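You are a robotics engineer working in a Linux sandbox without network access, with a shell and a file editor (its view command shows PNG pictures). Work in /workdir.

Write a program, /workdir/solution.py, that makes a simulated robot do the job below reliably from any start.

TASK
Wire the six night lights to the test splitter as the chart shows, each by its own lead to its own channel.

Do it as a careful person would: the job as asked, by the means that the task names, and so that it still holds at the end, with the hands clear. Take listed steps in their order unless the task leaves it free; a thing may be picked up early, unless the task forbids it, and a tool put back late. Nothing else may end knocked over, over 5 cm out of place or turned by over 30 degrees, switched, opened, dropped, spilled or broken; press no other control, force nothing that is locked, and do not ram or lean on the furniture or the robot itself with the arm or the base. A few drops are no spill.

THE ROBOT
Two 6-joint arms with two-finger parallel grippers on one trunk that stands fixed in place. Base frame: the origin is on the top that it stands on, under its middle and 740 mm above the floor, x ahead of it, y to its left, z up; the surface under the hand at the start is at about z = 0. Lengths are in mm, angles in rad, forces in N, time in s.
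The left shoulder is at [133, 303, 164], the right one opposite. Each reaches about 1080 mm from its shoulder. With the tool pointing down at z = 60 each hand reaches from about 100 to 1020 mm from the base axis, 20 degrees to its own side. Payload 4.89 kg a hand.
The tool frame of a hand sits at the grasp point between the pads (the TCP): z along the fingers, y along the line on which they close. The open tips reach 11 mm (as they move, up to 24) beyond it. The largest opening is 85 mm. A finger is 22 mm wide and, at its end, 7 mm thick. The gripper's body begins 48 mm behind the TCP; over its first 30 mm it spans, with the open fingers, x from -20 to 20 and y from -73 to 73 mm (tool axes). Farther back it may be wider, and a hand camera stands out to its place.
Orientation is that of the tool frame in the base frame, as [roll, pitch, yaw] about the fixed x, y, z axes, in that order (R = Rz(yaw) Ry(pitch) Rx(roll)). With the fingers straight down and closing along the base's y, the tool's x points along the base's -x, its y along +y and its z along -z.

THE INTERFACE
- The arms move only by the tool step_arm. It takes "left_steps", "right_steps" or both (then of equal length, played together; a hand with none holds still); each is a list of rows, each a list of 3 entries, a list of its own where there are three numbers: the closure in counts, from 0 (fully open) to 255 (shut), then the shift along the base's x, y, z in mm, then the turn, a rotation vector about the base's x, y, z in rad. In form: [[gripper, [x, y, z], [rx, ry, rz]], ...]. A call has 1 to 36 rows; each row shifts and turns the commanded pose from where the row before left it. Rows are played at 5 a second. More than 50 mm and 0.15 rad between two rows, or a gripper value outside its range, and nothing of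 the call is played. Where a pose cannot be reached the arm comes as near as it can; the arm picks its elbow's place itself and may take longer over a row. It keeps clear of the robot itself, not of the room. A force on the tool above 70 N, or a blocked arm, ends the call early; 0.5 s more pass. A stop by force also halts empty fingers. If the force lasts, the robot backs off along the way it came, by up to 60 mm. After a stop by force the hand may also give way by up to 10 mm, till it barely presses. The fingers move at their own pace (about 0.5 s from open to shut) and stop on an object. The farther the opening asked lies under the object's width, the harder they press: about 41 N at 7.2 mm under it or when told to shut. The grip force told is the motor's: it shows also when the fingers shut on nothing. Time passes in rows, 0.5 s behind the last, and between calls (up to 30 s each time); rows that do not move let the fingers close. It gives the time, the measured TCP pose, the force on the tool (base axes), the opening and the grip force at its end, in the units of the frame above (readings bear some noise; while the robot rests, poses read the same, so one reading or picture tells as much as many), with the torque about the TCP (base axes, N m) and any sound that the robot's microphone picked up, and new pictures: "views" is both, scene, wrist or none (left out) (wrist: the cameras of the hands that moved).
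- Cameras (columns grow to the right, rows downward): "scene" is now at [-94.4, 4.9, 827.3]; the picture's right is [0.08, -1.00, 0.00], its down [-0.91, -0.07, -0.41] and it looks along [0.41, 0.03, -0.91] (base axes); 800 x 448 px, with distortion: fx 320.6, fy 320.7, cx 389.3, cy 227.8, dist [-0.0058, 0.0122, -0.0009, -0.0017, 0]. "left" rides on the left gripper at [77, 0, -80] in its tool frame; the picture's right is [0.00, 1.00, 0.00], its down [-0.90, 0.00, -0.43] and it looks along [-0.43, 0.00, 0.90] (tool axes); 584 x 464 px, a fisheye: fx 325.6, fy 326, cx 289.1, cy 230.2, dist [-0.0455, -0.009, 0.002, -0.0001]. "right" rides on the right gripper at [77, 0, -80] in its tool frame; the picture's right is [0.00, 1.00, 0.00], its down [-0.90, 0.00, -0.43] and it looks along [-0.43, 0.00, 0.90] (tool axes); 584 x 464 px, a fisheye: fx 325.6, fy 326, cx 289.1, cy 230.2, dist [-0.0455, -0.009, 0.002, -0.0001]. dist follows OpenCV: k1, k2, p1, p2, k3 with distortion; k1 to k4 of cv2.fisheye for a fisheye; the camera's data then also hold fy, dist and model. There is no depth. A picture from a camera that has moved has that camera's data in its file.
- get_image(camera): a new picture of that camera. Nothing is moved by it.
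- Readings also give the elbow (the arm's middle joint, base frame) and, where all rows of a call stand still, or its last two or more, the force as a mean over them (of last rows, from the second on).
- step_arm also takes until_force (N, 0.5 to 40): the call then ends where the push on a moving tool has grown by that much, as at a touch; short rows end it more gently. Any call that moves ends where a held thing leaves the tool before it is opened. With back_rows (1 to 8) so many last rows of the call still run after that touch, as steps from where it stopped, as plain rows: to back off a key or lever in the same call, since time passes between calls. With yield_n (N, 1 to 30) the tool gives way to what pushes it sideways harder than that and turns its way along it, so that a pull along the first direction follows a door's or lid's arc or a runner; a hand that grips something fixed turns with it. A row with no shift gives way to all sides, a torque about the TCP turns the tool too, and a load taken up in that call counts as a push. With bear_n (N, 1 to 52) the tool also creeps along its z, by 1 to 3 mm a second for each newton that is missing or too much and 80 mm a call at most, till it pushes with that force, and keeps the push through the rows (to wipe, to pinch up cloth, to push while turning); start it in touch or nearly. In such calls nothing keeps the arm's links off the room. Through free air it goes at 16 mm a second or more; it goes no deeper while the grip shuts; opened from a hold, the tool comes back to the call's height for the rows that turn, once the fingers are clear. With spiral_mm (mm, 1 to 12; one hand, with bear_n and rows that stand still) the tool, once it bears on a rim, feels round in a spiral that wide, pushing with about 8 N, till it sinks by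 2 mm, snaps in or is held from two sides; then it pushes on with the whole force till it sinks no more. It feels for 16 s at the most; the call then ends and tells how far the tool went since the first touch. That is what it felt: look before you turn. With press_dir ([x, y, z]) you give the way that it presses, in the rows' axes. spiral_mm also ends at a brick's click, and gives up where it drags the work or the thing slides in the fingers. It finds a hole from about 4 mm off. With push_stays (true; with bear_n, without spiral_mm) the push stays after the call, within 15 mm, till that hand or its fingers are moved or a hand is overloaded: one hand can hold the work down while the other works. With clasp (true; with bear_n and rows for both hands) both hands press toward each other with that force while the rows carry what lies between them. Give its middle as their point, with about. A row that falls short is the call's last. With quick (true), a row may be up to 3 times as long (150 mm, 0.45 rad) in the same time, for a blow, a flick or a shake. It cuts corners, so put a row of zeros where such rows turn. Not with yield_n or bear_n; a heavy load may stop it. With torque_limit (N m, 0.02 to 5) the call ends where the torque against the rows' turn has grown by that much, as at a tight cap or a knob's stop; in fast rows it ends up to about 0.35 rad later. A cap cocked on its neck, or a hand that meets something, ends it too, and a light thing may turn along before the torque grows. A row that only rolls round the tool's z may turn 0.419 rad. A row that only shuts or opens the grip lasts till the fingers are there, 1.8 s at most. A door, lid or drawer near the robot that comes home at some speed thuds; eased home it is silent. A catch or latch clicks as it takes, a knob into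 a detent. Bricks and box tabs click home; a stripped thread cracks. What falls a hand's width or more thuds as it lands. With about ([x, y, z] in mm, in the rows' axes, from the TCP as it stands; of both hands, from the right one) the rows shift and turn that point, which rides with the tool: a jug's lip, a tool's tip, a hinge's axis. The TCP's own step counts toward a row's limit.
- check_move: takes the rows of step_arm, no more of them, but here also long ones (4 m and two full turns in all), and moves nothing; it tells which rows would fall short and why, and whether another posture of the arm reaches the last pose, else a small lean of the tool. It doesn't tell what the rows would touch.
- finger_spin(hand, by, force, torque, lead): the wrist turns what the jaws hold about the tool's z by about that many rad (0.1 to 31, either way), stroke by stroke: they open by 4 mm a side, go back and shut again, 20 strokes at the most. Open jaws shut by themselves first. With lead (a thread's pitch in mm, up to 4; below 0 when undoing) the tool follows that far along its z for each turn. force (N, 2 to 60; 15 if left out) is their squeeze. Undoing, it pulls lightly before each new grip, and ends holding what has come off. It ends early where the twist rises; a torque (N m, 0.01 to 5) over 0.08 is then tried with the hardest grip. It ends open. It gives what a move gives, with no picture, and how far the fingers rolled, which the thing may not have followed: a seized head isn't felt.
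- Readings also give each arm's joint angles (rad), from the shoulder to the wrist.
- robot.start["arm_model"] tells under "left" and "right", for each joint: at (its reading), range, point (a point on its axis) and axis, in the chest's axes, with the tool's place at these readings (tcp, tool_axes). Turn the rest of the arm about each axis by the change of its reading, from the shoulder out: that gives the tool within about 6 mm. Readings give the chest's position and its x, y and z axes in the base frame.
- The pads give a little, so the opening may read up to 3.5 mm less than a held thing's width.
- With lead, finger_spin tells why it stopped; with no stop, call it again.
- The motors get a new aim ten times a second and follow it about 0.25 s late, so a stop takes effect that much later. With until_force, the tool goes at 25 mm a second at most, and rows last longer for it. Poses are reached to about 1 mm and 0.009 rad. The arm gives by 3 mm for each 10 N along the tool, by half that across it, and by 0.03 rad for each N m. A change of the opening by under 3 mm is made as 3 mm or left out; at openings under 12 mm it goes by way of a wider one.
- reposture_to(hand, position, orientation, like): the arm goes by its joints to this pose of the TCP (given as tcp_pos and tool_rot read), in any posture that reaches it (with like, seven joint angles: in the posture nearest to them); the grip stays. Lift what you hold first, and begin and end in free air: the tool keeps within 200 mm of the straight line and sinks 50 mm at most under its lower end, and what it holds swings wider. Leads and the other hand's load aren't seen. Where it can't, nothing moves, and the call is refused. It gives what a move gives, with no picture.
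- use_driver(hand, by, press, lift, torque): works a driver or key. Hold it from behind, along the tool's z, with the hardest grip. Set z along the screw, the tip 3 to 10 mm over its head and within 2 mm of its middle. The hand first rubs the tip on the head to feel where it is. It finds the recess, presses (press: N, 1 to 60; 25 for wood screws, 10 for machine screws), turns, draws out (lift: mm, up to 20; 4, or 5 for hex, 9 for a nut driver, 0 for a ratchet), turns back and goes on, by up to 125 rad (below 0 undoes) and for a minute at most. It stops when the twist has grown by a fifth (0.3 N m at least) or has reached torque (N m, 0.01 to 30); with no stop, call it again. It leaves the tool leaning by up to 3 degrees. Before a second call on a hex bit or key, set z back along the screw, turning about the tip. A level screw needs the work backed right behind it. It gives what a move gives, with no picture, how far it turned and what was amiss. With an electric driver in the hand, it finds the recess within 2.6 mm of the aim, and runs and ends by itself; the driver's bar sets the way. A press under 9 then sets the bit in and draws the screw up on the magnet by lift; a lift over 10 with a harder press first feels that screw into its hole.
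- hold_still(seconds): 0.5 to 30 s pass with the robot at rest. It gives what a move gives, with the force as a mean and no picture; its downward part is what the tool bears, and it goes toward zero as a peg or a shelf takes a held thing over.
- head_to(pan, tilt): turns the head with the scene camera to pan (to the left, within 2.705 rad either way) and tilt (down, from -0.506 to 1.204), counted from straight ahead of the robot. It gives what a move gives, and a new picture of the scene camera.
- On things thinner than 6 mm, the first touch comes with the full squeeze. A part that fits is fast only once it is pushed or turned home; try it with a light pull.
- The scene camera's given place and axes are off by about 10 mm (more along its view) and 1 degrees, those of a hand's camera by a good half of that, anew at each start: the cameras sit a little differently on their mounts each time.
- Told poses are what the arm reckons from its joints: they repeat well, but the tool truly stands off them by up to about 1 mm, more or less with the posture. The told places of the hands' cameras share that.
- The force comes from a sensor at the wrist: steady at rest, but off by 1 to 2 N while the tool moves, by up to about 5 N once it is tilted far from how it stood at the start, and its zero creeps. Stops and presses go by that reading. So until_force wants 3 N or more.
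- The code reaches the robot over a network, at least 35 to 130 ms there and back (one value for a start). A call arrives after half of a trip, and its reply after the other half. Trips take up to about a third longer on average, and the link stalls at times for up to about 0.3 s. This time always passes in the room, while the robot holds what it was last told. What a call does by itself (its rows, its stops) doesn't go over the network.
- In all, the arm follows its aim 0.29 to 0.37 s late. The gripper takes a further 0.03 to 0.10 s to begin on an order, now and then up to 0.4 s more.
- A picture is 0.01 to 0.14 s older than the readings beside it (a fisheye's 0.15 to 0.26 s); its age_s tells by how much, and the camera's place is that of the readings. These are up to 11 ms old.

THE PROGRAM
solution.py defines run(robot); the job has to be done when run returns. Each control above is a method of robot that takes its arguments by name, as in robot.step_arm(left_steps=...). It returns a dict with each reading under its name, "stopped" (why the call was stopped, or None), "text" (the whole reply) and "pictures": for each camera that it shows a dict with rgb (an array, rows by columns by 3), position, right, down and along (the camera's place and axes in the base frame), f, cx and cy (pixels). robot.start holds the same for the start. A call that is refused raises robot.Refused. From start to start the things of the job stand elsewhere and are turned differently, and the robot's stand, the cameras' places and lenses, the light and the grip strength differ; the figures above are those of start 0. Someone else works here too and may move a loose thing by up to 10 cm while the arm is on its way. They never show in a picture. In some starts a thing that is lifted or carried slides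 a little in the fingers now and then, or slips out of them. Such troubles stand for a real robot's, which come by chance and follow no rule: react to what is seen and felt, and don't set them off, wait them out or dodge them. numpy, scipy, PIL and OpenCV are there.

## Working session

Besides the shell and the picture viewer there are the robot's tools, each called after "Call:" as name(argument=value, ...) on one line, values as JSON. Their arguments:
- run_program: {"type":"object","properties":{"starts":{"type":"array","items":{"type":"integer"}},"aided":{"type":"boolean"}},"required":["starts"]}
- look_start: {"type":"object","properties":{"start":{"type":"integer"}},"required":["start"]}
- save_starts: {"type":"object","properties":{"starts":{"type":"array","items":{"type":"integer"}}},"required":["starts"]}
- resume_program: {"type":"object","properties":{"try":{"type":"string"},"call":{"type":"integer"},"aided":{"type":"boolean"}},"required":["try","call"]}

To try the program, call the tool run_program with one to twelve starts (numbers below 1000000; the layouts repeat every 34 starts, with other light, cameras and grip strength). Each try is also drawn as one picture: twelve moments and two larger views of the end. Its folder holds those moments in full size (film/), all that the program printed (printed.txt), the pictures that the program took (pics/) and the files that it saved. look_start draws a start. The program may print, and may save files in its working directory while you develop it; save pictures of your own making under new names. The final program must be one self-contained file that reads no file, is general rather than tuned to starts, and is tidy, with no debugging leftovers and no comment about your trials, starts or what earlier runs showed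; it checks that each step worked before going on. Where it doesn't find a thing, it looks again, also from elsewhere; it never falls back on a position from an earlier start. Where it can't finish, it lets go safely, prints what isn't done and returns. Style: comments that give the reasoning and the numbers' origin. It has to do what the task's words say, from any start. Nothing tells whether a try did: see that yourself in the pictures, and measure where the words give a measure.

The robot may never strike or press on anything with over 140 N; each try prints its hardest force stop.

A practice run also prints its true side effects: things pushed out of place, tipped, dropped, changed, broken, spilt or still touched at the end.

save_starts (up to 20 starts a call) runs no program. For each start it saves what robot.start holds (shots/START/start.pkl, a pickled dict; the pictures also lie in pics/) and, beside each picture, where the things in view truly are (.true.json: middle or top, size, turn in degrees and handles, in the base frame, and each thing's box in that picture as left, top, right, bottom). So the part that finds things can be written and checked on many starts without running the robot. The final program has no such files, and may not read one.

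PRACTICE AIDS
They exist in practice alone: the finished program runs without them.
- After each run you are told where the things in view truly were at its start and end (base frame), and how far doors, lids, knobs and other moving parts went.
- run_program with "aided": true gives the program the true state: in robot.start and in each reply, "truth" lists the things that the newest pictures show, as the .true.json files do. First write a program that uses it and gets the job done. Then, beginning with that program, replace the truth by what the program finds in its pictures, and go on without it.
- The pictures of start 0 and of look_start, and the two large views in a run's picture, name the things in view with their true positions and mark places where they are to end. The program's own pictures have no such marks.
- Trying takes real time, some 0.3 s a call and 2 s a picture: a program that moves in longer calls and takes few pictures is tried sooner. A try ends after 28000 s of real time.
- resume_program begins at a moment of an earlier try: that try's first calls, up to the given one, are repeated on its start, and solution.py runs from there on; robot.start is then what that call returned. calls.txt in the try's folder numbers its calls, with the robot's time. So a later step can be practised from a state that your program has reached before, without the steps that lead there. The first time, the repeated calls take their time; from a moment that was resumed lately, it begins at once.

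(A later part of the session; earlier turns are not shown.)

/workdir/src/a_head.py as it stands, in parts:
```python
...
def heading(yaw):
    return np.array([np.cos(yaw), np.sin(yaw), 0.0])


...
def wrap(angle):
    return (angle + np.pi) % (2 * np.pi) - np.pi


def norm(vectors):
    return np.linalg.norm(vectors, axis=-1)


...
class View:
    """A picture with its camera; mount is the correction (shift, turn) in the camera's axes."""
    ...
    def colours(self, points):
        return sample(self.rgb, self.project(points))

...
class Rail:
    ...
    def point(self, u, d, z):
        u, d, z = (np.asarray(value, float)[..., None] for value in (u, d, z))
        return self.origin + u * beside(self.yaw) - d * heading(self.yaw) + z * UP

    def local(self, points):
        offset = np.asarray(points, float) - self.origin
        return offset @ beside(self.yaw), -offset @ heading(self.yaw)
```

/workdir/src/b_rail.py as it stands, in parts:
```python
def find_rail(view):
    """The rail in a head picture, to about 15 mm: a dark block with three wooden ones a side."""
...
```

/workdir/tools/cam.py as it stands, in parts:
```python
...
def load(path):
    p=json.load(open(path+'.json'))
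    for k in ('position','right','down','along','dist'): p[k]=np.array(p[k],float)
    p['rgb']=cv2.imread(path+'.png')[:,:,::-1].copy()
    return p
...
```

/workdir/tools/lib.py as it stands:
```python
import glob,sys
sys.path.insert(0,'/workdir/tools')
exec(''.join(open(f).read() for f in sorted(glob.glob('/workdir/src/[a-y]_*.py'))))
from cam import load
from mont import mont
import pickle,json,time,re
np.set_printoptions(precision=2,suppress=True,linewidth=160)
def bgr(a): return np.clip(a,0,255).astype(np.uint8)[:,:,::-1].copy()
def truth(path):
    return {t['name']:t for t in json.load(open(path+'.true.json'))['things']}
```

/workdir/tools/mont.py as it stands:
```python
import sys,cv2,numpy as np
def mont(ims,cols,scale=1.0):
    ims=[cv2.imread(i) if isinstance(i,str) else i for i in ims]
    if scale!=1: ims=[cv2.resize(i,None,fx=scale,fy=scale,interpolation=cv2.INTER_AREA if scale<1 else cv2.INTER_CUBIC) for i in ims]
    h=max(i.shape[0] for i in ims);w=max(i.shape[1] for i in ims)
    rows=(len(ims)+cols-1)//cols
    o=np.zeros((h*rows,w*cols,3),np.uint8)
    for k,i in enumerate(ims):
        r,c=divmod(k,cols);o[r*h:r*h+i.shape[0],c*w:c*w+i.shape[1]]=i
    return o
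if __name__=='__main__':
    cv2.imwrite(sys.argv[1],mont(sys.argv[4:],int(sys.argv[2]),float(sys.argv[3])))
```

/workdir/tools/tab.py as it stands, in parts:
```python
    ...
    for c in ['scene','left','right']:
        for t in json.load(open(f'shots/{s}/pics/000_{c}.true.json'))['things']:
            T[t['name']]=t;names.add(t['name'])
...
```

View /workdir/v/a.png

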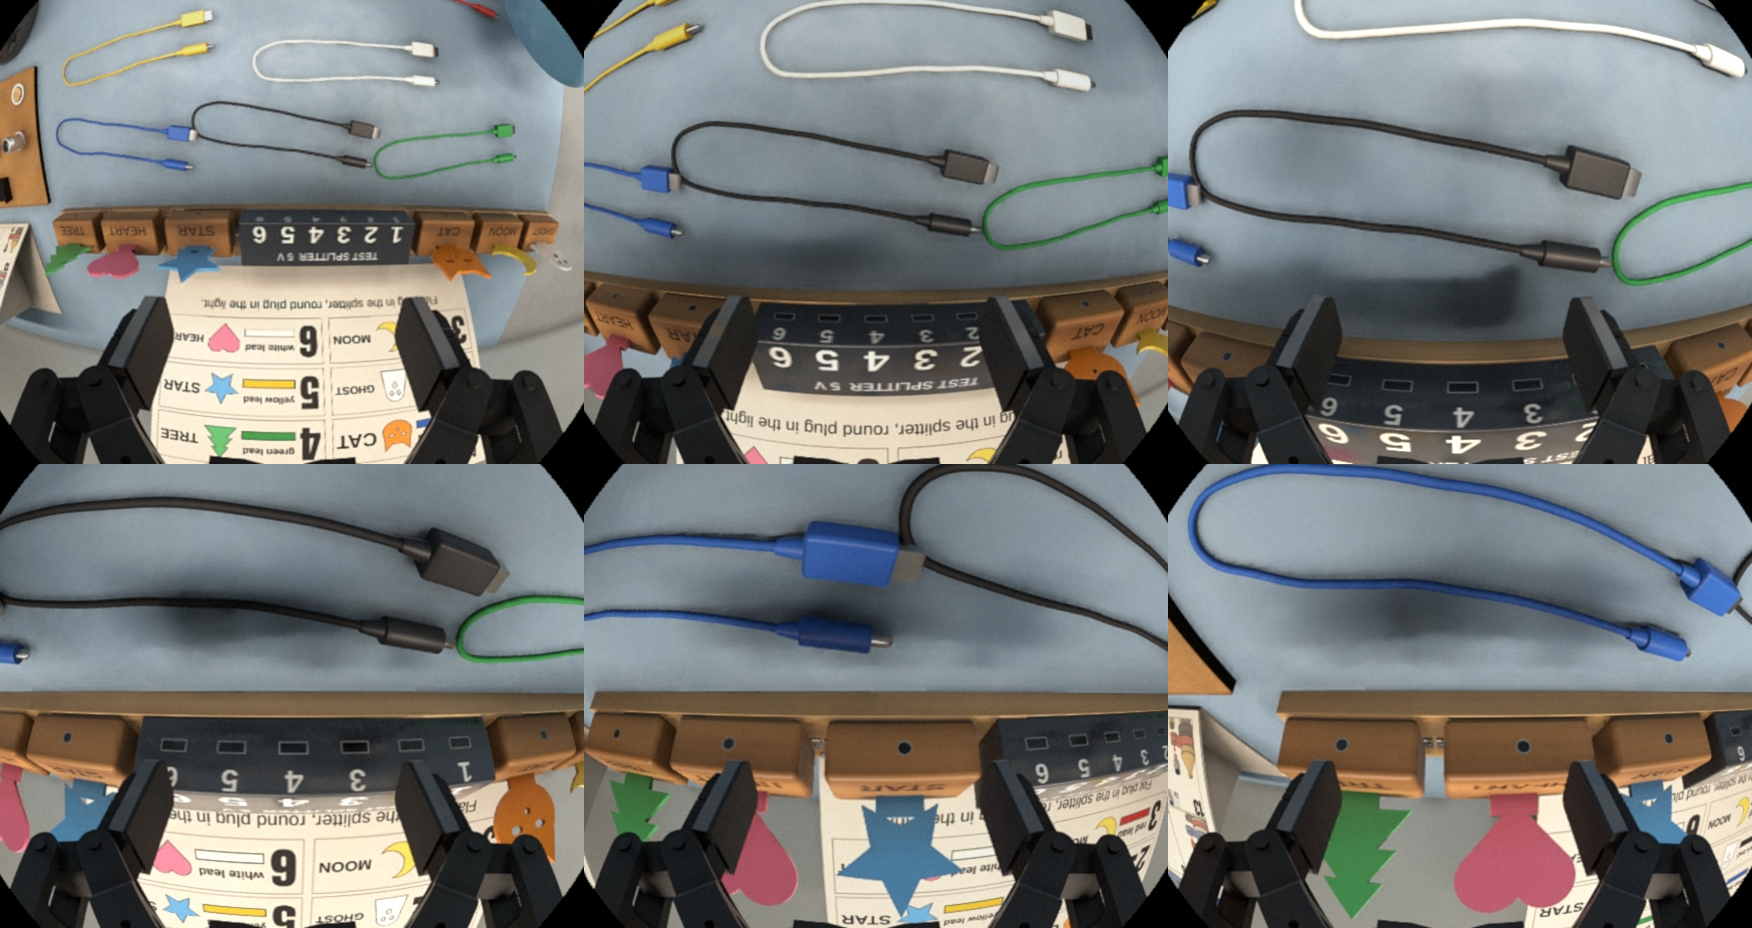

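```bash
cd /workdir && cat > /tmp/lay.py <<'EOF'
exec(open('/workdir/tools/lib.py').read())
rails=pickle.load(open('v/rails.pkl','rb'))
print(type(rails), rails[0] if not isinstance(rails,dict) else list(rails.items())[0])
ims=[]
for s in range(34):
    v=View(load(f'shots/{s}/pics/000_scene'))
    y,x=np.meshgrid(np.arange(950,-450,-3.0),np.arange(560,-120,-3.0))
    im=bgr(v.colours(np.stack([x,y,x*0+4],-1)))
    T={}
    for c in ('scene','left','right'): T.update(truth(f'shots/{s}/pics/000_{c}'))
    px=lambda p:(int((950-p[1])/3),int((560-p[0])/3))
    C=dict(red=(0,0,255),green=(0,200,0),blue=(255,60,0),yellow=(0,230,255),white=(255,255,255),black=(0,0,0))
    for n,t in T.items():
        if 'plug' in n: cv2.circle(im,px(t['centre']),4 if 'flat' in n else 3,C[n.split()[0]],-1)
    cv2.circle(im,px((60,420)),83,(0,255,255),1);cv2.circle(im,px((60,-420)),306,(255,0,255),1)
    cv2.putText(im,str(s),(5,20),0,.7,(0,0,255),2)
    ims.append(im)
cv2.imwrite('v/a.png',mont(ims[:32],4))
EOF
python3 /tmp/lay.py
```

```text
<class 'dict'> (0, (np.float64(393.0), np.float64(96.0), np.float64(0.0)))
```

View /workdir/v/a.png

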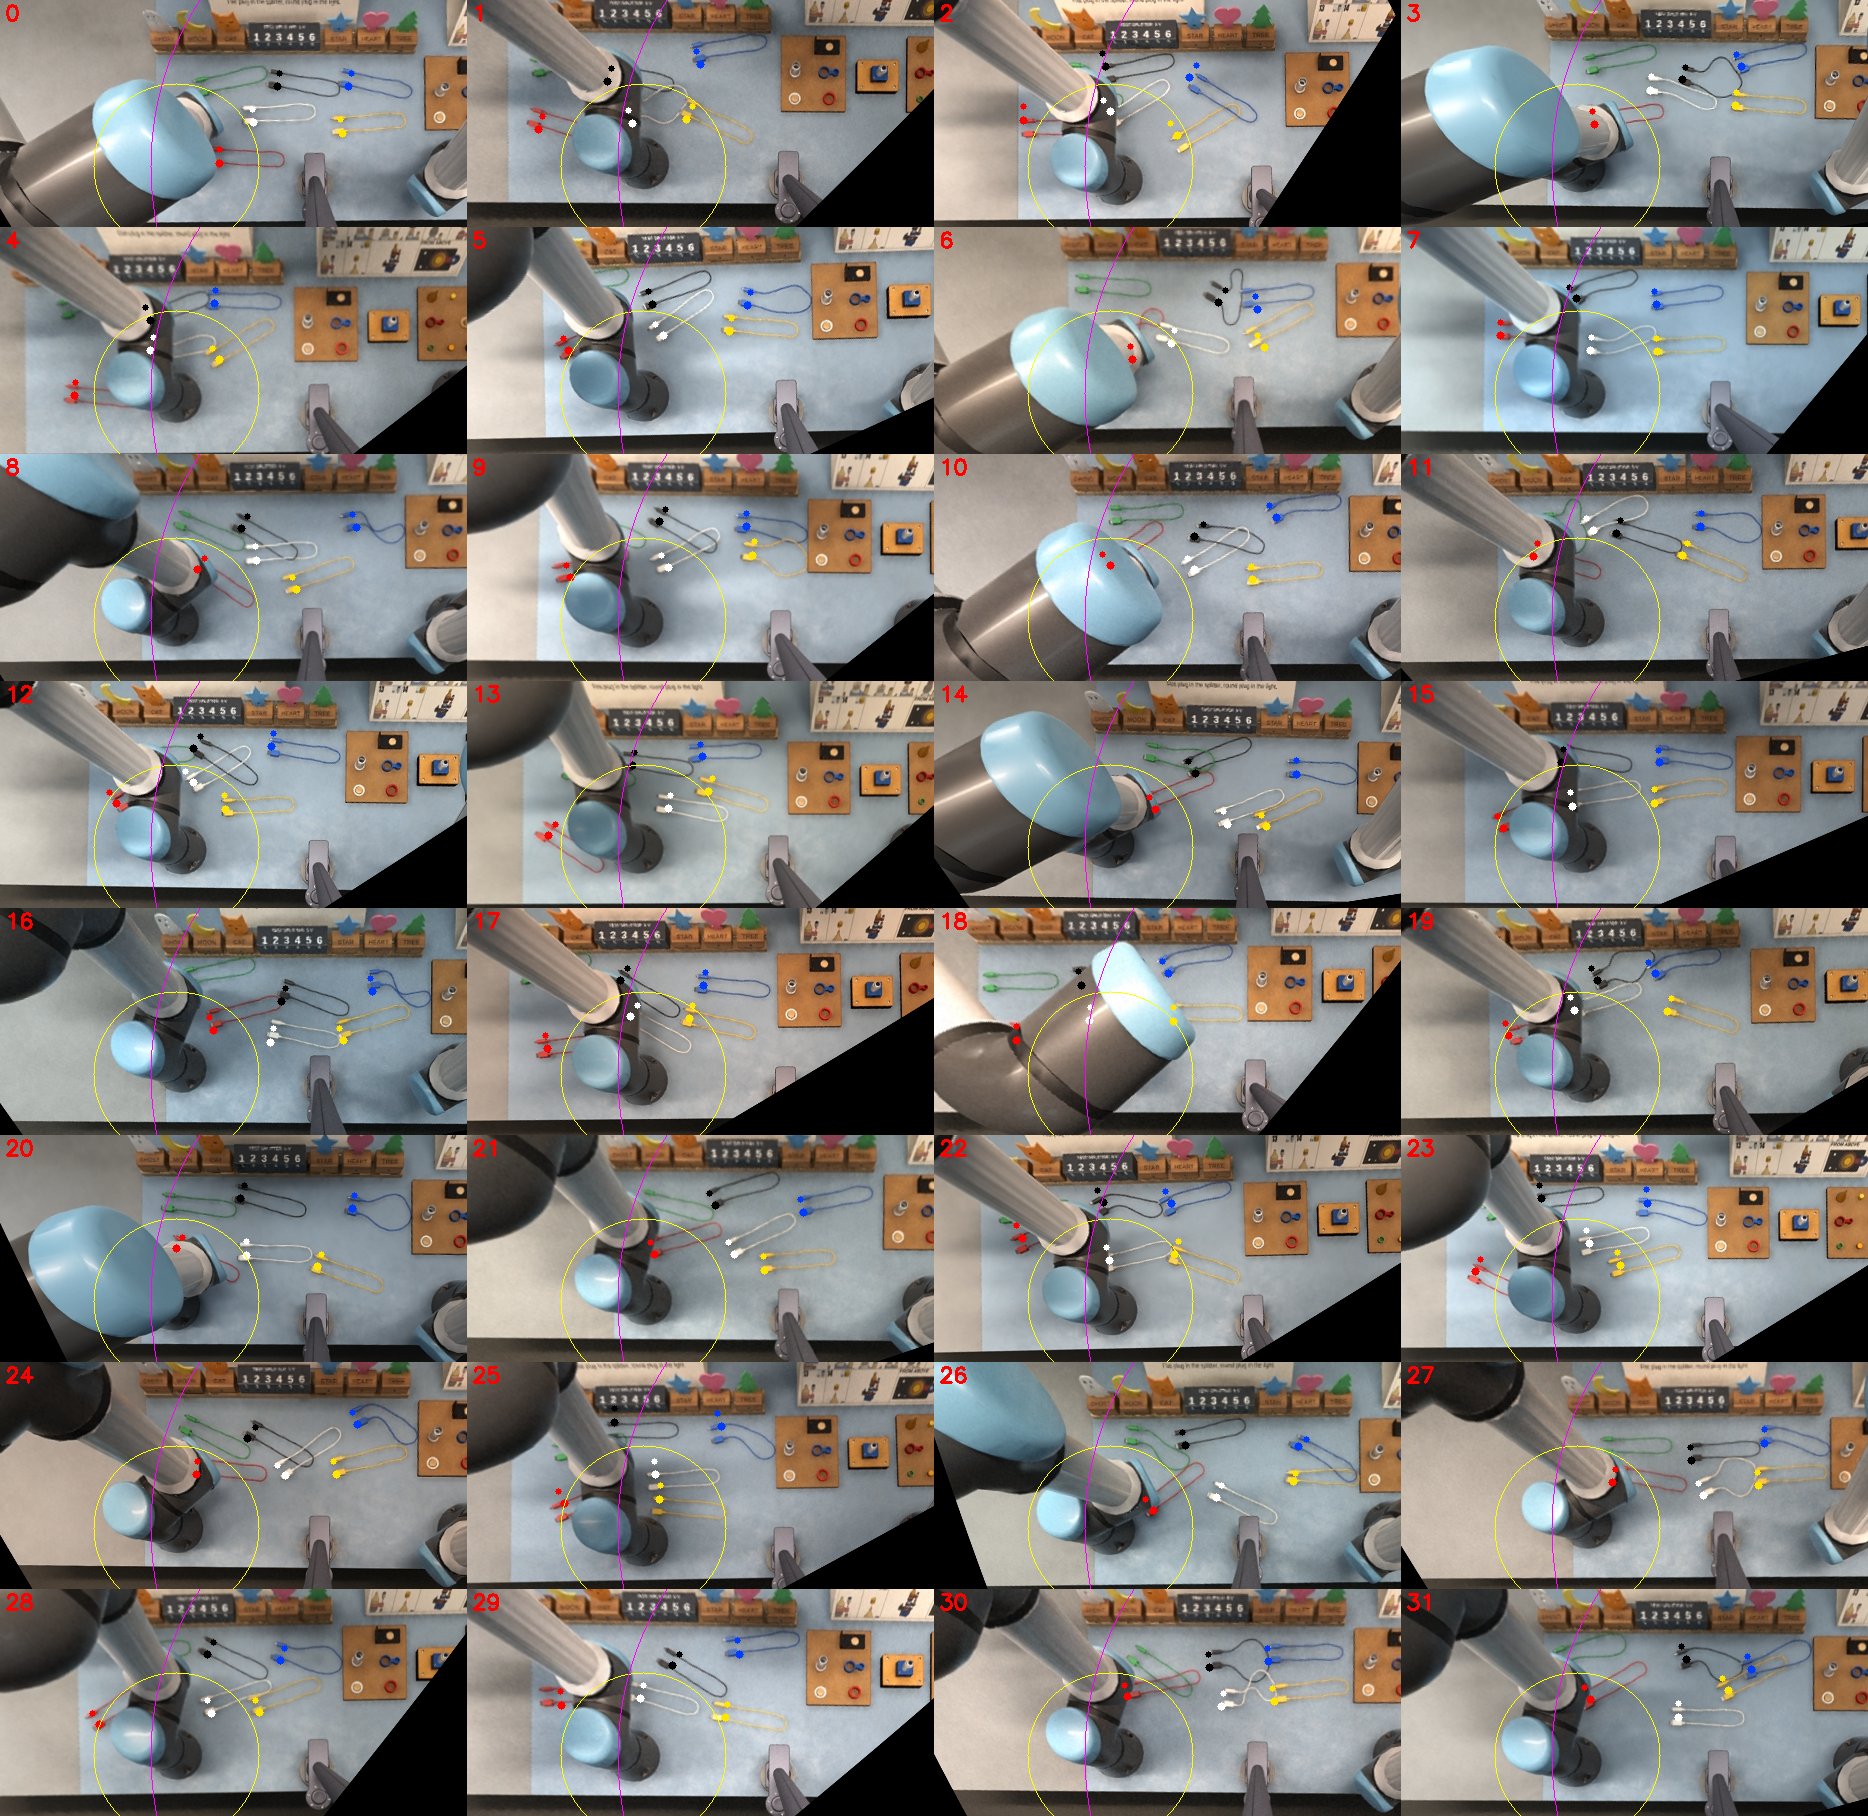

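```bash
cd /workdir && python3 - <<'EOF'
import pickle,numpy as np
s=pickle.load(open('shots/1/start.pkl','rb'))
print(s.keys())
print(s['arm_model'])
print({k:v for k,v in s['pictures']['left'].items() if k!='rgb'})
for i in range(34):
    s=pickle.load(open(f'shots/{i}/start.pkl','rb'))
    print(i,s['left_tcp_pos'],s['left_tool_rot'],s['right_tcp_pos'],s['right_tool_rot'],s['chest position'],s['head pan, tilt'])
EOF
grep -n -i "check\|short" runs/003_start0/printed.txt | cut -c1-330 | head -20; grep "^##" runs/007_start0/printed.txt | cut -c1-400
```

```text
dict_keys(['stopped', 'text', 'clock', 'left_tcp_pos', 'left_tool_rot', 'left_ft_force', 'left_wrist_torque', 'left_width', 'left_grasp_force', 'left_joint angles', 'left_elbow', 'right_tcp_pos', 'right_tool_rot', 'right_ft_force', 'right_wrist_torque', 'right_width', 'right_grasp_force', 'right_joint angles', 'right_elbow', 'chest position', 'chest axes', 'head pan, tilt', 'pictures', 'arm_model'])
{'left': {'at': [-1.54392, 0.03456, 0.0, 1.66365, 1.69803, 1.57027, -1.54374], 'range': [[-2.96706, 2.96706], [-1.65806, 1.95477], [0.0, 0.0], [0.03491, 2.86234], [-1.15192, 4.76475], [-2.96706, 2.96706], [-3.05433, 3.05433]], 'point': [[60.0, 420.0, 0.0], [198.0, 416.3, 0.0], [198.0, 416.3, 0.0], [67.4, 434.5, 424.8], [77.8, 823.2, 375.0], [204.8, 819.8, 375.0], [207.5, 919.7, 275.0]], 'axis': [[0.0, 0.0, -1.0], [-0.9996, 0.0269, 0.0], [0.0, 0.0, 0.0], [-0.9996, 0.0269, 0.0], [0.9996, -0.0269, 0.0], [0.0269, 0.9996, -0.0001], [-0.0005, 0.0001, 1.0]], 'slides': [False, False, False, False, False, False, False], 'tcp': [207.6, 919.7, 132.9], 'tool_axes': [[-1.0, -0.0002, -0.0005], [-0.0002, 1.0, -0.0001], [0.0005, -0.0001, -1.0]]}, 'right': {'at': [0.73461, 0.15795, 0.0, 1.35961, 1.51809, 1.5708, 0.73478], 'range': [[-2.96706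, 2.96706], [-1.65806, 1.95477], [0.0, 0.0], [0.03491, 2.86234], [-1.15192, 4.76475], [-2.96706, 2.96706], [-3.05433, 3.05433]], 'point': [[60.0, -420.0, 0.0], [-32.5, -317.6, 0.0], [-32.5, -317.6, 0.0], [104.9, -370.0, 419.8], [395.4, -107.6, 440.7], [310.2, -13.4, 440.7], [384.5, 53.7, 340.7]], 'axis': [[0.0, 0.0, 1.0], [-0.6703, 0.742, 0.0], [0.0, 0.0, 0.0], [-0.6703, 0.742, 0.0], [0.6703, -0.742, 0.0], [-0.742, -0.6703, -0.0006], [0.0005, 0.0004, -1.0]], 'slides': [False, False, False, False, False, False, False], 'tcp': [384.5, 53.8, 198.7], 'tool_axes': [[-1.0, 0.0001, -0.0005], [0.0001, 1.0, 0.0004], [0.0005, 0.0004, -1.0]]}}
{'position': array([130.7, 920.3, 375.9]), 'right': array([-8.e-04,  1.e+00, -8.e-04]), 'down': array([0.9026, 0.0011, 0.4306]), 'along': array([ 4.306e-01, -4.000e-04, -9.026e-01]), 'f': 325.6, 'cx': 289.1, 'cy': 230.2, 'fy': 326.0, 'dist': array([-0.0455, -0.009 ,  0.002 , -0.0001]), 'model': 'fisheye', 'age_s': 0.19}
0 [375.8, 460.3, 268.1] [3.141, 0.0, -3.141] [473.7, 32.2, 300.9] [3.141, 0.0, 3.141] [-0.1, 0.1, 164.0] [0.075, 1.15]
1 [207.6, 919.7, 296.9] [-3.141, 0.0, -3.142] [384.5, 53.9, 363.0] [-3.142, 0.0, 3.141] [-0.0, 0.1, 164.1] [0.778, 1.063]
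2 [207.1, 920.3, 280.6] [-3.141, 0.0, 3.142] [383.7, 60.8, 336.4] [3.14, 0.002, -3.14] [0.1, 0.3, 164.1] [0.988, 1.098]
3 [439.1, 436.3, 362.4] [-3.14, 0.0, -3.142] [561.6, -9.1, 303.1] [3.141, 0.003, -3.141] [-0.0, 0.0, 164.0] [0.143, 1.049]
4 [206.7, 925.0, 293.8] [3.142, 0.002, 3.142] [382.9, 65.6, 302.8] [-3.141, 0.0, 3.142] [-0.0, -0.1, 164.0] [0.656, 1.049]
5 [169.4, 810.0, 274.6] [-3.142, 0.0, -3.141] [473.7, 32.5, 282.6] [3.141, 0.0, 3.142] [0.0, -0.1, 163.9] [0.424, 1.038]
6 [389.0, 452.3, 267.7] [3.141, 0.0, -3.142] [473.3, 33.0, 296.1] [3.141, 0.0, -3.14] [-0.2, 0.0, 164.0] [0.129, 1.086]
7 [207.2, 923.0, 330.8] [-3.142, 0.0, 3.141] [473.9, 25.6, 272.9] [-3.141, 0.0, -3.14] [-0.1, -0.1, 163.9] [0.866, 1.162]
8 [458.3, 573.8, 319.7] [-3.142, 0.0, 3.14] [388.6, 8.5, 341.1] [3.141, 0.0, 3.141] [0.0, -0.0, 163.9] [0.031, 1.11]
9 [141.1, 786.8, 307.1] [-3.14, 0.0, -3.138] [382.9, 66.4, 274.1] [-3.142, 0.0, -3.141] [0.0, 0.0, 164.0] [0.674, 1.115]
10 [368.8, 482.1, 360.7] [-3.141, 0.002, -3.142] [473.0, 43.2, 279.1] [-3.141, 0.0, -3.14] [0.1, 0.1, 164.0] [0.284, 1.108]
11 [207.5, 913.8, 344.6] [-3.141, -0.002, -3.14] [474.1, 26.5, 279.0] [3.14, -0.002, 3.14] [0.0, -0.0, 164.1] [0.258, 1.079]
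12 [206.8, 922.1, 363.5] [3.138, 0.0, -3.14] [467.8, 81.3, 330.8] [3.141, 0.0, 3.142] [0.1, 0.0, 163.9] [0.572, 1.058]
13 [150.4, 792.9, 310.2] [-3.14, 0.0, -3.142] [386.1, 43.5, 371.0] [3.14, -0.002, -3.14] [0.1, -0.1, 164.0] [0.709, 1.084]
14 [426.1, 468.8, 308.1] [-3.142, 0.0, -3.141] [557.8, -61.9, 325.3] [3.141, 0.0, 3.141] [-0.1, 0.1, 164.1] [0.15, 1.087]
15 [207.1, 917.6, 328.7] [-3.141, 0.0, -3.142] [385.7, 50.4, 300.5] [3.138, 0.0, -3.14] [-0.0, -0.2, 164.1] [0.401, 0.953]
16 [340.6, 746.2, 348.2] [3.14, -0.003, 3.141] [473.9, -25.2, 297.4] [3.141, 0.0, 3.141] [0.0, 0.0, 164.2] [0.194, 1.143]
17 [206.6, 924.3, 349.5] [3.141, 0.0, -3.141] [472.7, 42.6, 280.9] [3.142, 0.002, 3.142] [0.0, 0.1, 164.2] [0.538, 0.92]
18 [361.6, 501.5, 302.8] [3.142, 0.002, -3.141] [473.2, 37.0, 298.8] [-3.142, 0.0, -3.14] [0.1, 0.1, 164.0] [0.874, 1.005]
19 [207.0, 915.0, 319.6] [3.141, 0.002, -3.14] [384.9, 55.7, 314.3] [3.142, 0.0, -3.141] [-0.1, -0.0, 164.0] [0.524, 1.059]
20 [411.3, 444.0, 360.0] [3.14, 0.0, 3.138] [385.3, 50.5, 364.3] [-3.141, 0.0, -3.142] [-0.1, 0.0, 164.0] [0.035, 1.124]
21 [286.3, 764.0, 364.8] [-3.141, 0.0, -3.141] [383.6, 61.5, 347.1] [3.141, 0.0, -3.141] [0.1, -0.1, 164.1] [0.318, 1.059]
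22 [208.2, 914.1, 372.8] [3.141, 0.0, -3.141] [469.5, 68.0, 283.2] [-3.142, 0.0, -3.142] [0.1, -0.2, 163.9] [0.552, 1.042]
23 [173.9, 814.7, 314.7] [3.141, 0.0, 3.141] [473.9, 25.2, 313.8] [3.142, 0.0, -3.141] [-0.0, -0.0, 163.9] [0.553, 1.026]
24 [473.0, 617.1, 278.1] [-3.141, 0.0, -3.141] [388.7, -0.6, 367.7] [-3.14, 0.0, -3.141] [0.1, -0.0, 163.9] [-0.01, 1.079]
25 [165.0, 804.5, 375.7] [3.14, 0.0, 3.142] [471.6, 51.6, 281.7] [3.142, 0.001, -3.14] [0.0, 0.0, 164.1] [0.496, 1.045]
26 [497.4, 482.0, 371.6] [3.141, 0.0, -3.141] [388.4, 14.2, 357.7] [3.141, 0.0, 3.142] [0.0, -0.0, 163.9] [-0.089, 1.164]
27 [577.8, 547.8, 344.1] [-3.142, 0.0, -3.141] [560.8, -18.0, 314.9] [3.141, 0.0, 3.141] [-0.0, 0.1, 164.1] [0.052, 1.112]
28 [289.1, 766.2, 290.0] [3.141, 0.0, -3.14] [382.1, 69.0, 280.5] [-3.141, 0.0, -3.141] [-0.1, 0.0, 164.0] [0.899, 1.026]
29 [207.5, 916.0, 306.9] [-3.14, 0.0, 3.141] [385.9, 44.5, 329.7] [3.141, 0.0, -3.141] [-0.1, -0.0, 164.0] [0.696, 1.007]
30 [319.8, 775.9, 285.8] [-3.141, 0.0, 3.141] [388.2, 20.9, 359.3] [3.141, 0.0, 3.141] [-0.1, 0.1, 164.0] [-0.065, 1.091]
31 [303.9, 774.3, 348.6] [-3.141, 0.0, 3.14] [386.5, 28.4, 334.7] [3.14, -0.002, -3.142] [0.0, -0.1, 163.9] [0.264, 1.096]
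32 [206.2, 928.7, 281.1] [-3.141, -0.001, 3.14] [465.8, 89.4, 326.3] [-3.142, 0.0, 3.142] [-0.1, 0.2, 164.2] [1.002, 1.028]
33 [381.1, 489.6, 353.3] [3.142, 0.0, -3.141] [470.5, 63.1, 269.3] [3.141, 0.0, 3.141] [-0.1, -0.2, 164.1] [0.302, 1.112]
290:left hand would fall short: row 5, 6 (row 5: the arm would meet the robot's body; short by 21.0 mm and 0.087 rad; another posture of the arm reaches the last pose)
300:left hand out of reach, approached as far as the arm can: row 5 (row 5: the arm would meet the robot's body; short by 21.0 mm and 0.087 rad)
313:left hand would fall short: row 1, 2, 3 (row 1: the arm would meet the robot's body; short by 33.0 mm and 0.07 rad; another posture of the arm reaches the last pose)
323:left hand out of reach, approached as far as the arm can: row 1 (row 1: the arm would meet the robot's body; short by 33.0 mm and 0.07 rad)
336:left hand would fall short: row 1, 2, 3, 4, 5, 6, 7, 8, 9 (row 1: the arm would meet the robot's body; short by 11.0 mm and 0.122 rad; another posture of the arm reaches the last pose)
346:left hand out of reach, approached as far as the arm can: row 1 (row 1: the arm would meet the robot's body; short by 11.0 mm and 0.122 rad)
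## start | clock: 79.3 ; tcp_pos: [363.7, 231.8, 52.5] ; tool_rot: [3.127, 0.014, 3.138] ; ft_force: [-0.1, 0.0, 0.1] ; tq: [-0.02, -0.01, 0.01] ; width: 12.0
## front [368.  232.3  53.5] | clock: 80.3 ; tcp_pos: [368.4, 232.3, 53.7] ; tool_rot: [-3.136, -0.002, -3.137] ; ft_force: [0.1, -0.1, -0.2] ; tq: [-0.01, 0.01, 0.0] ; width: 12.0
## touch [378.  232.3  53.5] | clock: 82.0 ; tcp_pos: [373.2, 232.1, 54.6] ; tool_rot: [-3.137, 0.002, -3.138] ; ft_force: [0.4, -1.2, 2.2] ; tq: [0.01, -0.12, -0.01] ; width: 12.0 ; stopped in row 5: force; cmd now lies on the row's line, as far along as the tool got
## bear about | clock: 83.8 ; tcp_pos: [380.0, 232.1, 55.1] ; tool_rot: [-3.133, -0.016, -3.138] ; ft_force: [-16.7, -5.0, 5.0] ; mean force: [-14.67, -4.44, 4.95] ; tq: [-0.12, 0.18, -0.09] ; width: 12.0
## out [366.  232.3  53.5] | clock: 85.2 ; tcp_pos: [380.0, 231.9, 54.9] ; tool_rot: [-3.142, -0.004, -3.138] ; ft_force: [2.3, -0.6, 2.1] ; tq: [-0.03, -0.13, -0.01] ; width: 12.0 ; heard: snap
## push [390.  232.3  53.5] | clock: 88.2 ; tcp_pos: [382.3, 232.1, 54.8] ; tool_rot: [-3.136, -0.016, -3.14] ; ft_force: [-0.5, -0.8, 2.7] ; tq: [0.02, 0.12, -0.04] ; width: 12.0 ; stopped in row 12: force; cmd now lies on the row's line, as far along as the tool got
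## out [366.  232.3  53.5] | clock: 90.1 ; tcp_pos: [366.2, 232.2, 53.9] ; tool_rot: [-3.136, -0.007, -3.14] ; ft_force: [-0.1, 0.2, -0.1] ; tq: [-0.02, -0.01, 0.01] ; width: 12.0 ; heard: pop
## yield [388.  232.3  53.5] | clock: 93.9 ; tcp_pos: [382.2, 232.2, 54.8] ; tool_rot: [-3.133, -0.026, -3.14] ; ft_force: [-16.4, -0.7, 2.4] ; tq: [-0.01, 0.37, -0.01] ; width: 12.0 ; heard: snap
## open | clock: 96.3 ; tcp_pos: [382.2, 232.2, 54.8] ; tool_rot: [-3.133, -0.026, -3.14] ; ft_force: [-0.1, -0.1, 0.2] ; mean force: [-0.05, -0.04, 0.16] ; tq: [-0.01, -0.01, 0.0] ; width: 18.9
## up [388.  232.3  93.5] | clock: 97.5 ; tcp_pos: [388.3, 231.9, 95.3] ; tool_rot: [-3.135, -0.011, -3.14] ; ft_force: [0.1, -0.2, -0.2] ; tq: [0.01, 0.02, -0.02] ; width: 18.9
## side [360.  162.3  75. ] | clock: 100.5 ; tcp_pos: [361.3, 161.4, 77.1] ; tool_rot: [-3.134, 0.253, -1.922] ; ft_force: [0.8, -0.2, -0.3] ; tq: [0.04, 0.14, 0.01] ; width: 85.3
```

```bash
cd /workdir && cat > src/m_arm.py <<'EOF'
ROW_SHIFT, ROW_TURN, MAX_ROWS = 48.0, 0.14, 36   # just under what one call of step_arm takes
WRIST_OFFSET = 134.0      # the tool runs this far beside the plane of the arm's links
KEEP_OFF_BASE = 290.0     # nearer to its own base, the wrist may meet the shoulder
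PARK_RADIUS, PARK_Z = 450.0, 380.0               # the fingers then pass over the 300 mm high charts
PARK_AZIMUTH = {"left": np.radians(140), "right": np.radians(-60)}


def tool_axes(yaw, tilt):
    """Fingers down and the camera behind a plug that points along yaw; tilt leans the hand back."""
    return Rotation.from_euler("yz", [np.pi - tilt, yaw])


def pose(point, yaw, tilt=0.0):
    return np.array([*point, yaw, tilt])


class Arm:
    """One arm.  Rows count from the commanded pose, so that is kept here as the aim."""

    def __init__(self, robot, hand):
        self.robot, self.hand = robot, hand
        self.base = np.array(robot.start["arm_model"][hand]["point"][0], float)
        self.mount, self.grip, self.parked = np.zeros(6), 0, False
        self.read(robot.start)
        self.aim_point, self.aim_axes = self.point, self.axes

    def read(self, reply):
        self.reply = reply
        self.point = np.array(reply[self.hand + "_tcp_pos"], float)
        self.axes = Rotation.from_euler("xyz", reply[self.hand + "_tool_rot"])
        self.force = np.array(reply[self.hand + "_ft_force"], float)
        self.width = reply[self.hand + "_width"]

    def view(self):
        return View(self.reply["pictures"][self.hand], self.mount)

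    def swing(self, point):
        """The azimuth of the arm's links when the tool is at this point."""
        x, y = point[:2] - self.base[:2]
        return np.arctan2(y, x) + np.sign(self.base[1]) * np.arcsin(min(WRIST_OFFSET / np.hypot(x, y), 1))

    def unwind(self, target):
        """The same pose, with the yaw that lies within the wrist's half turn either way."""
        swing = self.swing(target)
        return pose(target[:3], swing + wrap(target[3] - swing), target[4])

    def aim(self):
        ahead = self.aim_axes.apply([-1, 0, 0])
        return self.unwind(pose(self.aim_point, np.arctan2(ahead[1], ahead[0]), np.arcsin(ahead[2])))

    def path(self, targets, step):
        """Poses a row apart, on straight lines that bend only to keep off the arm's own base."""
        poses = [self.aim()]
        for target in map(self.unwind, targets):
            start = poses[-1]
            line = np.linspace(start, target, 200)
            outward = line[:, :2] - self.base[:2]
            radius = norm(outward)
            least = np.minimum(KEEP_OFF_BASE, np.linspace(radius[0], radius[-1], 200))
            line[:, :2] = self.base[:2] + outward * np.maximum(least / radius, 1)[:, None]
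            change = np.diff(line, axis=0)
            cost = np.maximum(norm(change[:, :3]) / step, norm(change[:, 3:]) / ROW_TURN) + 1e-9
            cost = np.concatenate([[0], np.cumsum(cost)])
            marks = np.linspace(0, cost[-1], int(cost[-1]) + 2)[1:]
            poses.extend(np.column_stack([np.interp(marks, cost, column) for column in line.T]))
        return poses[1:]

    def rows(self, poses):
        points = np.array([self.aim_point] + [target[:3] for target in poses])
        axes = [self.aim_axes] + [tool_axes(*target[3:]) for target in poses]
        return [[self.grip, shift.tolist(), (after * before.inv()).as_rotvec().tolist()]
                for shift, before, after in zip(np.diff(points, axis=0), axes, axes[1:])]

    def play(self, rows, look=False, **options):
        self.read(self.robot.step_arm(**{self.hand + "_steps": rows},
                                      views="wrist" if look else "none", **options))

    def move(self, *targets, step=ROW_SHIFT, look=False, **options):
        """Go through the targets in turn; False if a touch or the arm's reach ended it early."""
        poses = self.path(targets, step)
        while poses:
            part, poses = poses[:MAX_ROWS], poses[MAX_ROWS:]
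            self.play(self.rows(part), look and not poses, **options)
            if self.reply["stopped"] or "out of reach" in self.reply["text"]:
                self.aim_point, self.aim_axes = self.point, self.axes
                return False
            self.aim_point, self.aim_axes = part[-1][:3], tool_axes(*part[-1][3:])
        return True

    def around(self, azimuth):
        """Poses at parking height on a circle about the arm's base, from here to that azimuth."""
        x, y = self.aim_point[:2] - self.base[:2]
        start = np.arctan2(y, x)
        points = [self.base + PARK_RADIUS * heading(angle) + PARK_Z * UP
                  for angle in np.linspace(start, azimuth, int(abs(azimuth - start) / 0.6) + 2)[1:]]
        return [pose(point, self.swing(point)) for point in points]

    def park(self):
        if not self.parked:
            raised = self.aim()
            raised[2] = PARK_Z
            self.move(raised, *self.around(PARK_AZIMUTH[self.hand]))
            self.parked = True

    def approach(self, target):
        """The way in from parking to above the target; none for an arm that is at work."""
        x, y = target[:2] - self.base[:2]
        return self.around(np.arctan2(y, x))[:-1] if self.parked else []


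EOF
cat > /tmp/survey.py <<'EOF'
def run(robot):
    np.set_printoptions(precision=3,suppress=True,linewidth=200)
    arms={h:Arm(robot,h) for h in ('left','right')}
    T={}
    def note(a,tag):
        for t in a.reply.get('truth',[]) or []: T[t['name']]=t
        e=a.point-a.aim_point;w=(a.axes*a.aim_axes.inv()).as_rotvec()
        print('##',a.hand,tag,a.reply['clock'],a.point,'err',e,w,'F',a.force,a.reply['stopped'],[l for l in a.reply['text'].split('\n') if 'reach' in l])
    for a in arms.values(): a.park();note(a,'park')
    r=robot.head_to(pan=0.45,tilt=1.05)
    for t in r.get('truth',[]) or []: T[t['name']]=t
    score,rail=find_rail(View(r['pictures']['scene']));print('RAIL',score,rail.origin,rail.yaw)
    def ok(a,ps):
        rows=a.rows(a.path(ps,150))[:36]
        t=robot.check_move(**{a.hand+'_steps':rows})['text']
        if 'every row' not in t: print('   no:',ps[-1],t[:200])
        return 'every row' in t
    def go(a,tag,*ps,**k):
        ps=a.approach(ps[0])+list(ps)
        if not ok(a,ps): return False
        a.parked=False
        a.move(*ps,look=True,**k);note(a,tag);return True
    for h,us in (('right',(-250,0,200)),('left',(280,))):
        a=arms[h]
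        for u in us[:2]: go(a,f'over {u}',pose(rail.point(u*.6,110,250),0))
        for u in us: go(a,f'rail {u}',pose(rail.point(u,70,95),rail.yaw,np.radians(10 if h=='right' else 0)))
        a.grip=203
        go(a,'stage',pose(rail.point(0 if h=='right' else 338,55,60),rail.yaw))
        a.grip=0
        p=a.aim();p[2]=130;a.move(p)
        n=0
        for name in (['blue flat plug','yellow round plug','white flat plug','black round plug'] if h=='right' else ['green round plug','red flat plug']):
            if name not in T: continue
            t=T[name];c=np.array(t['centre']);c[2]=100
            if norm(c[:2]-arms['left'].base[:2])<190 or rail.local(c)[1]<60: continue
            go(a,name,pose(c,np.radians(t['yaw']-90)))
        a.park();note(a,'park')
    import json;json.dump(T,open('T.json','w'))
EOF
cat src/[a-y]_*.py /tmp/survey.py > solution.py; python3 -c "
exec(open('solution.py').read())
print(tool_axes(0,0).as_matrix().round(3)); print(tool_axes(0.0,0.3).apply([[0,0,1],[-1,0,0]]))"
```

```text
[[-1.  0.  0.]
 [ 0.  1.  0.]
 [-0.  0. -1.]]
[[ 0.29552021  0.         -0.95533649]
 [ 0.95533649  0.          0.29552021]]
```

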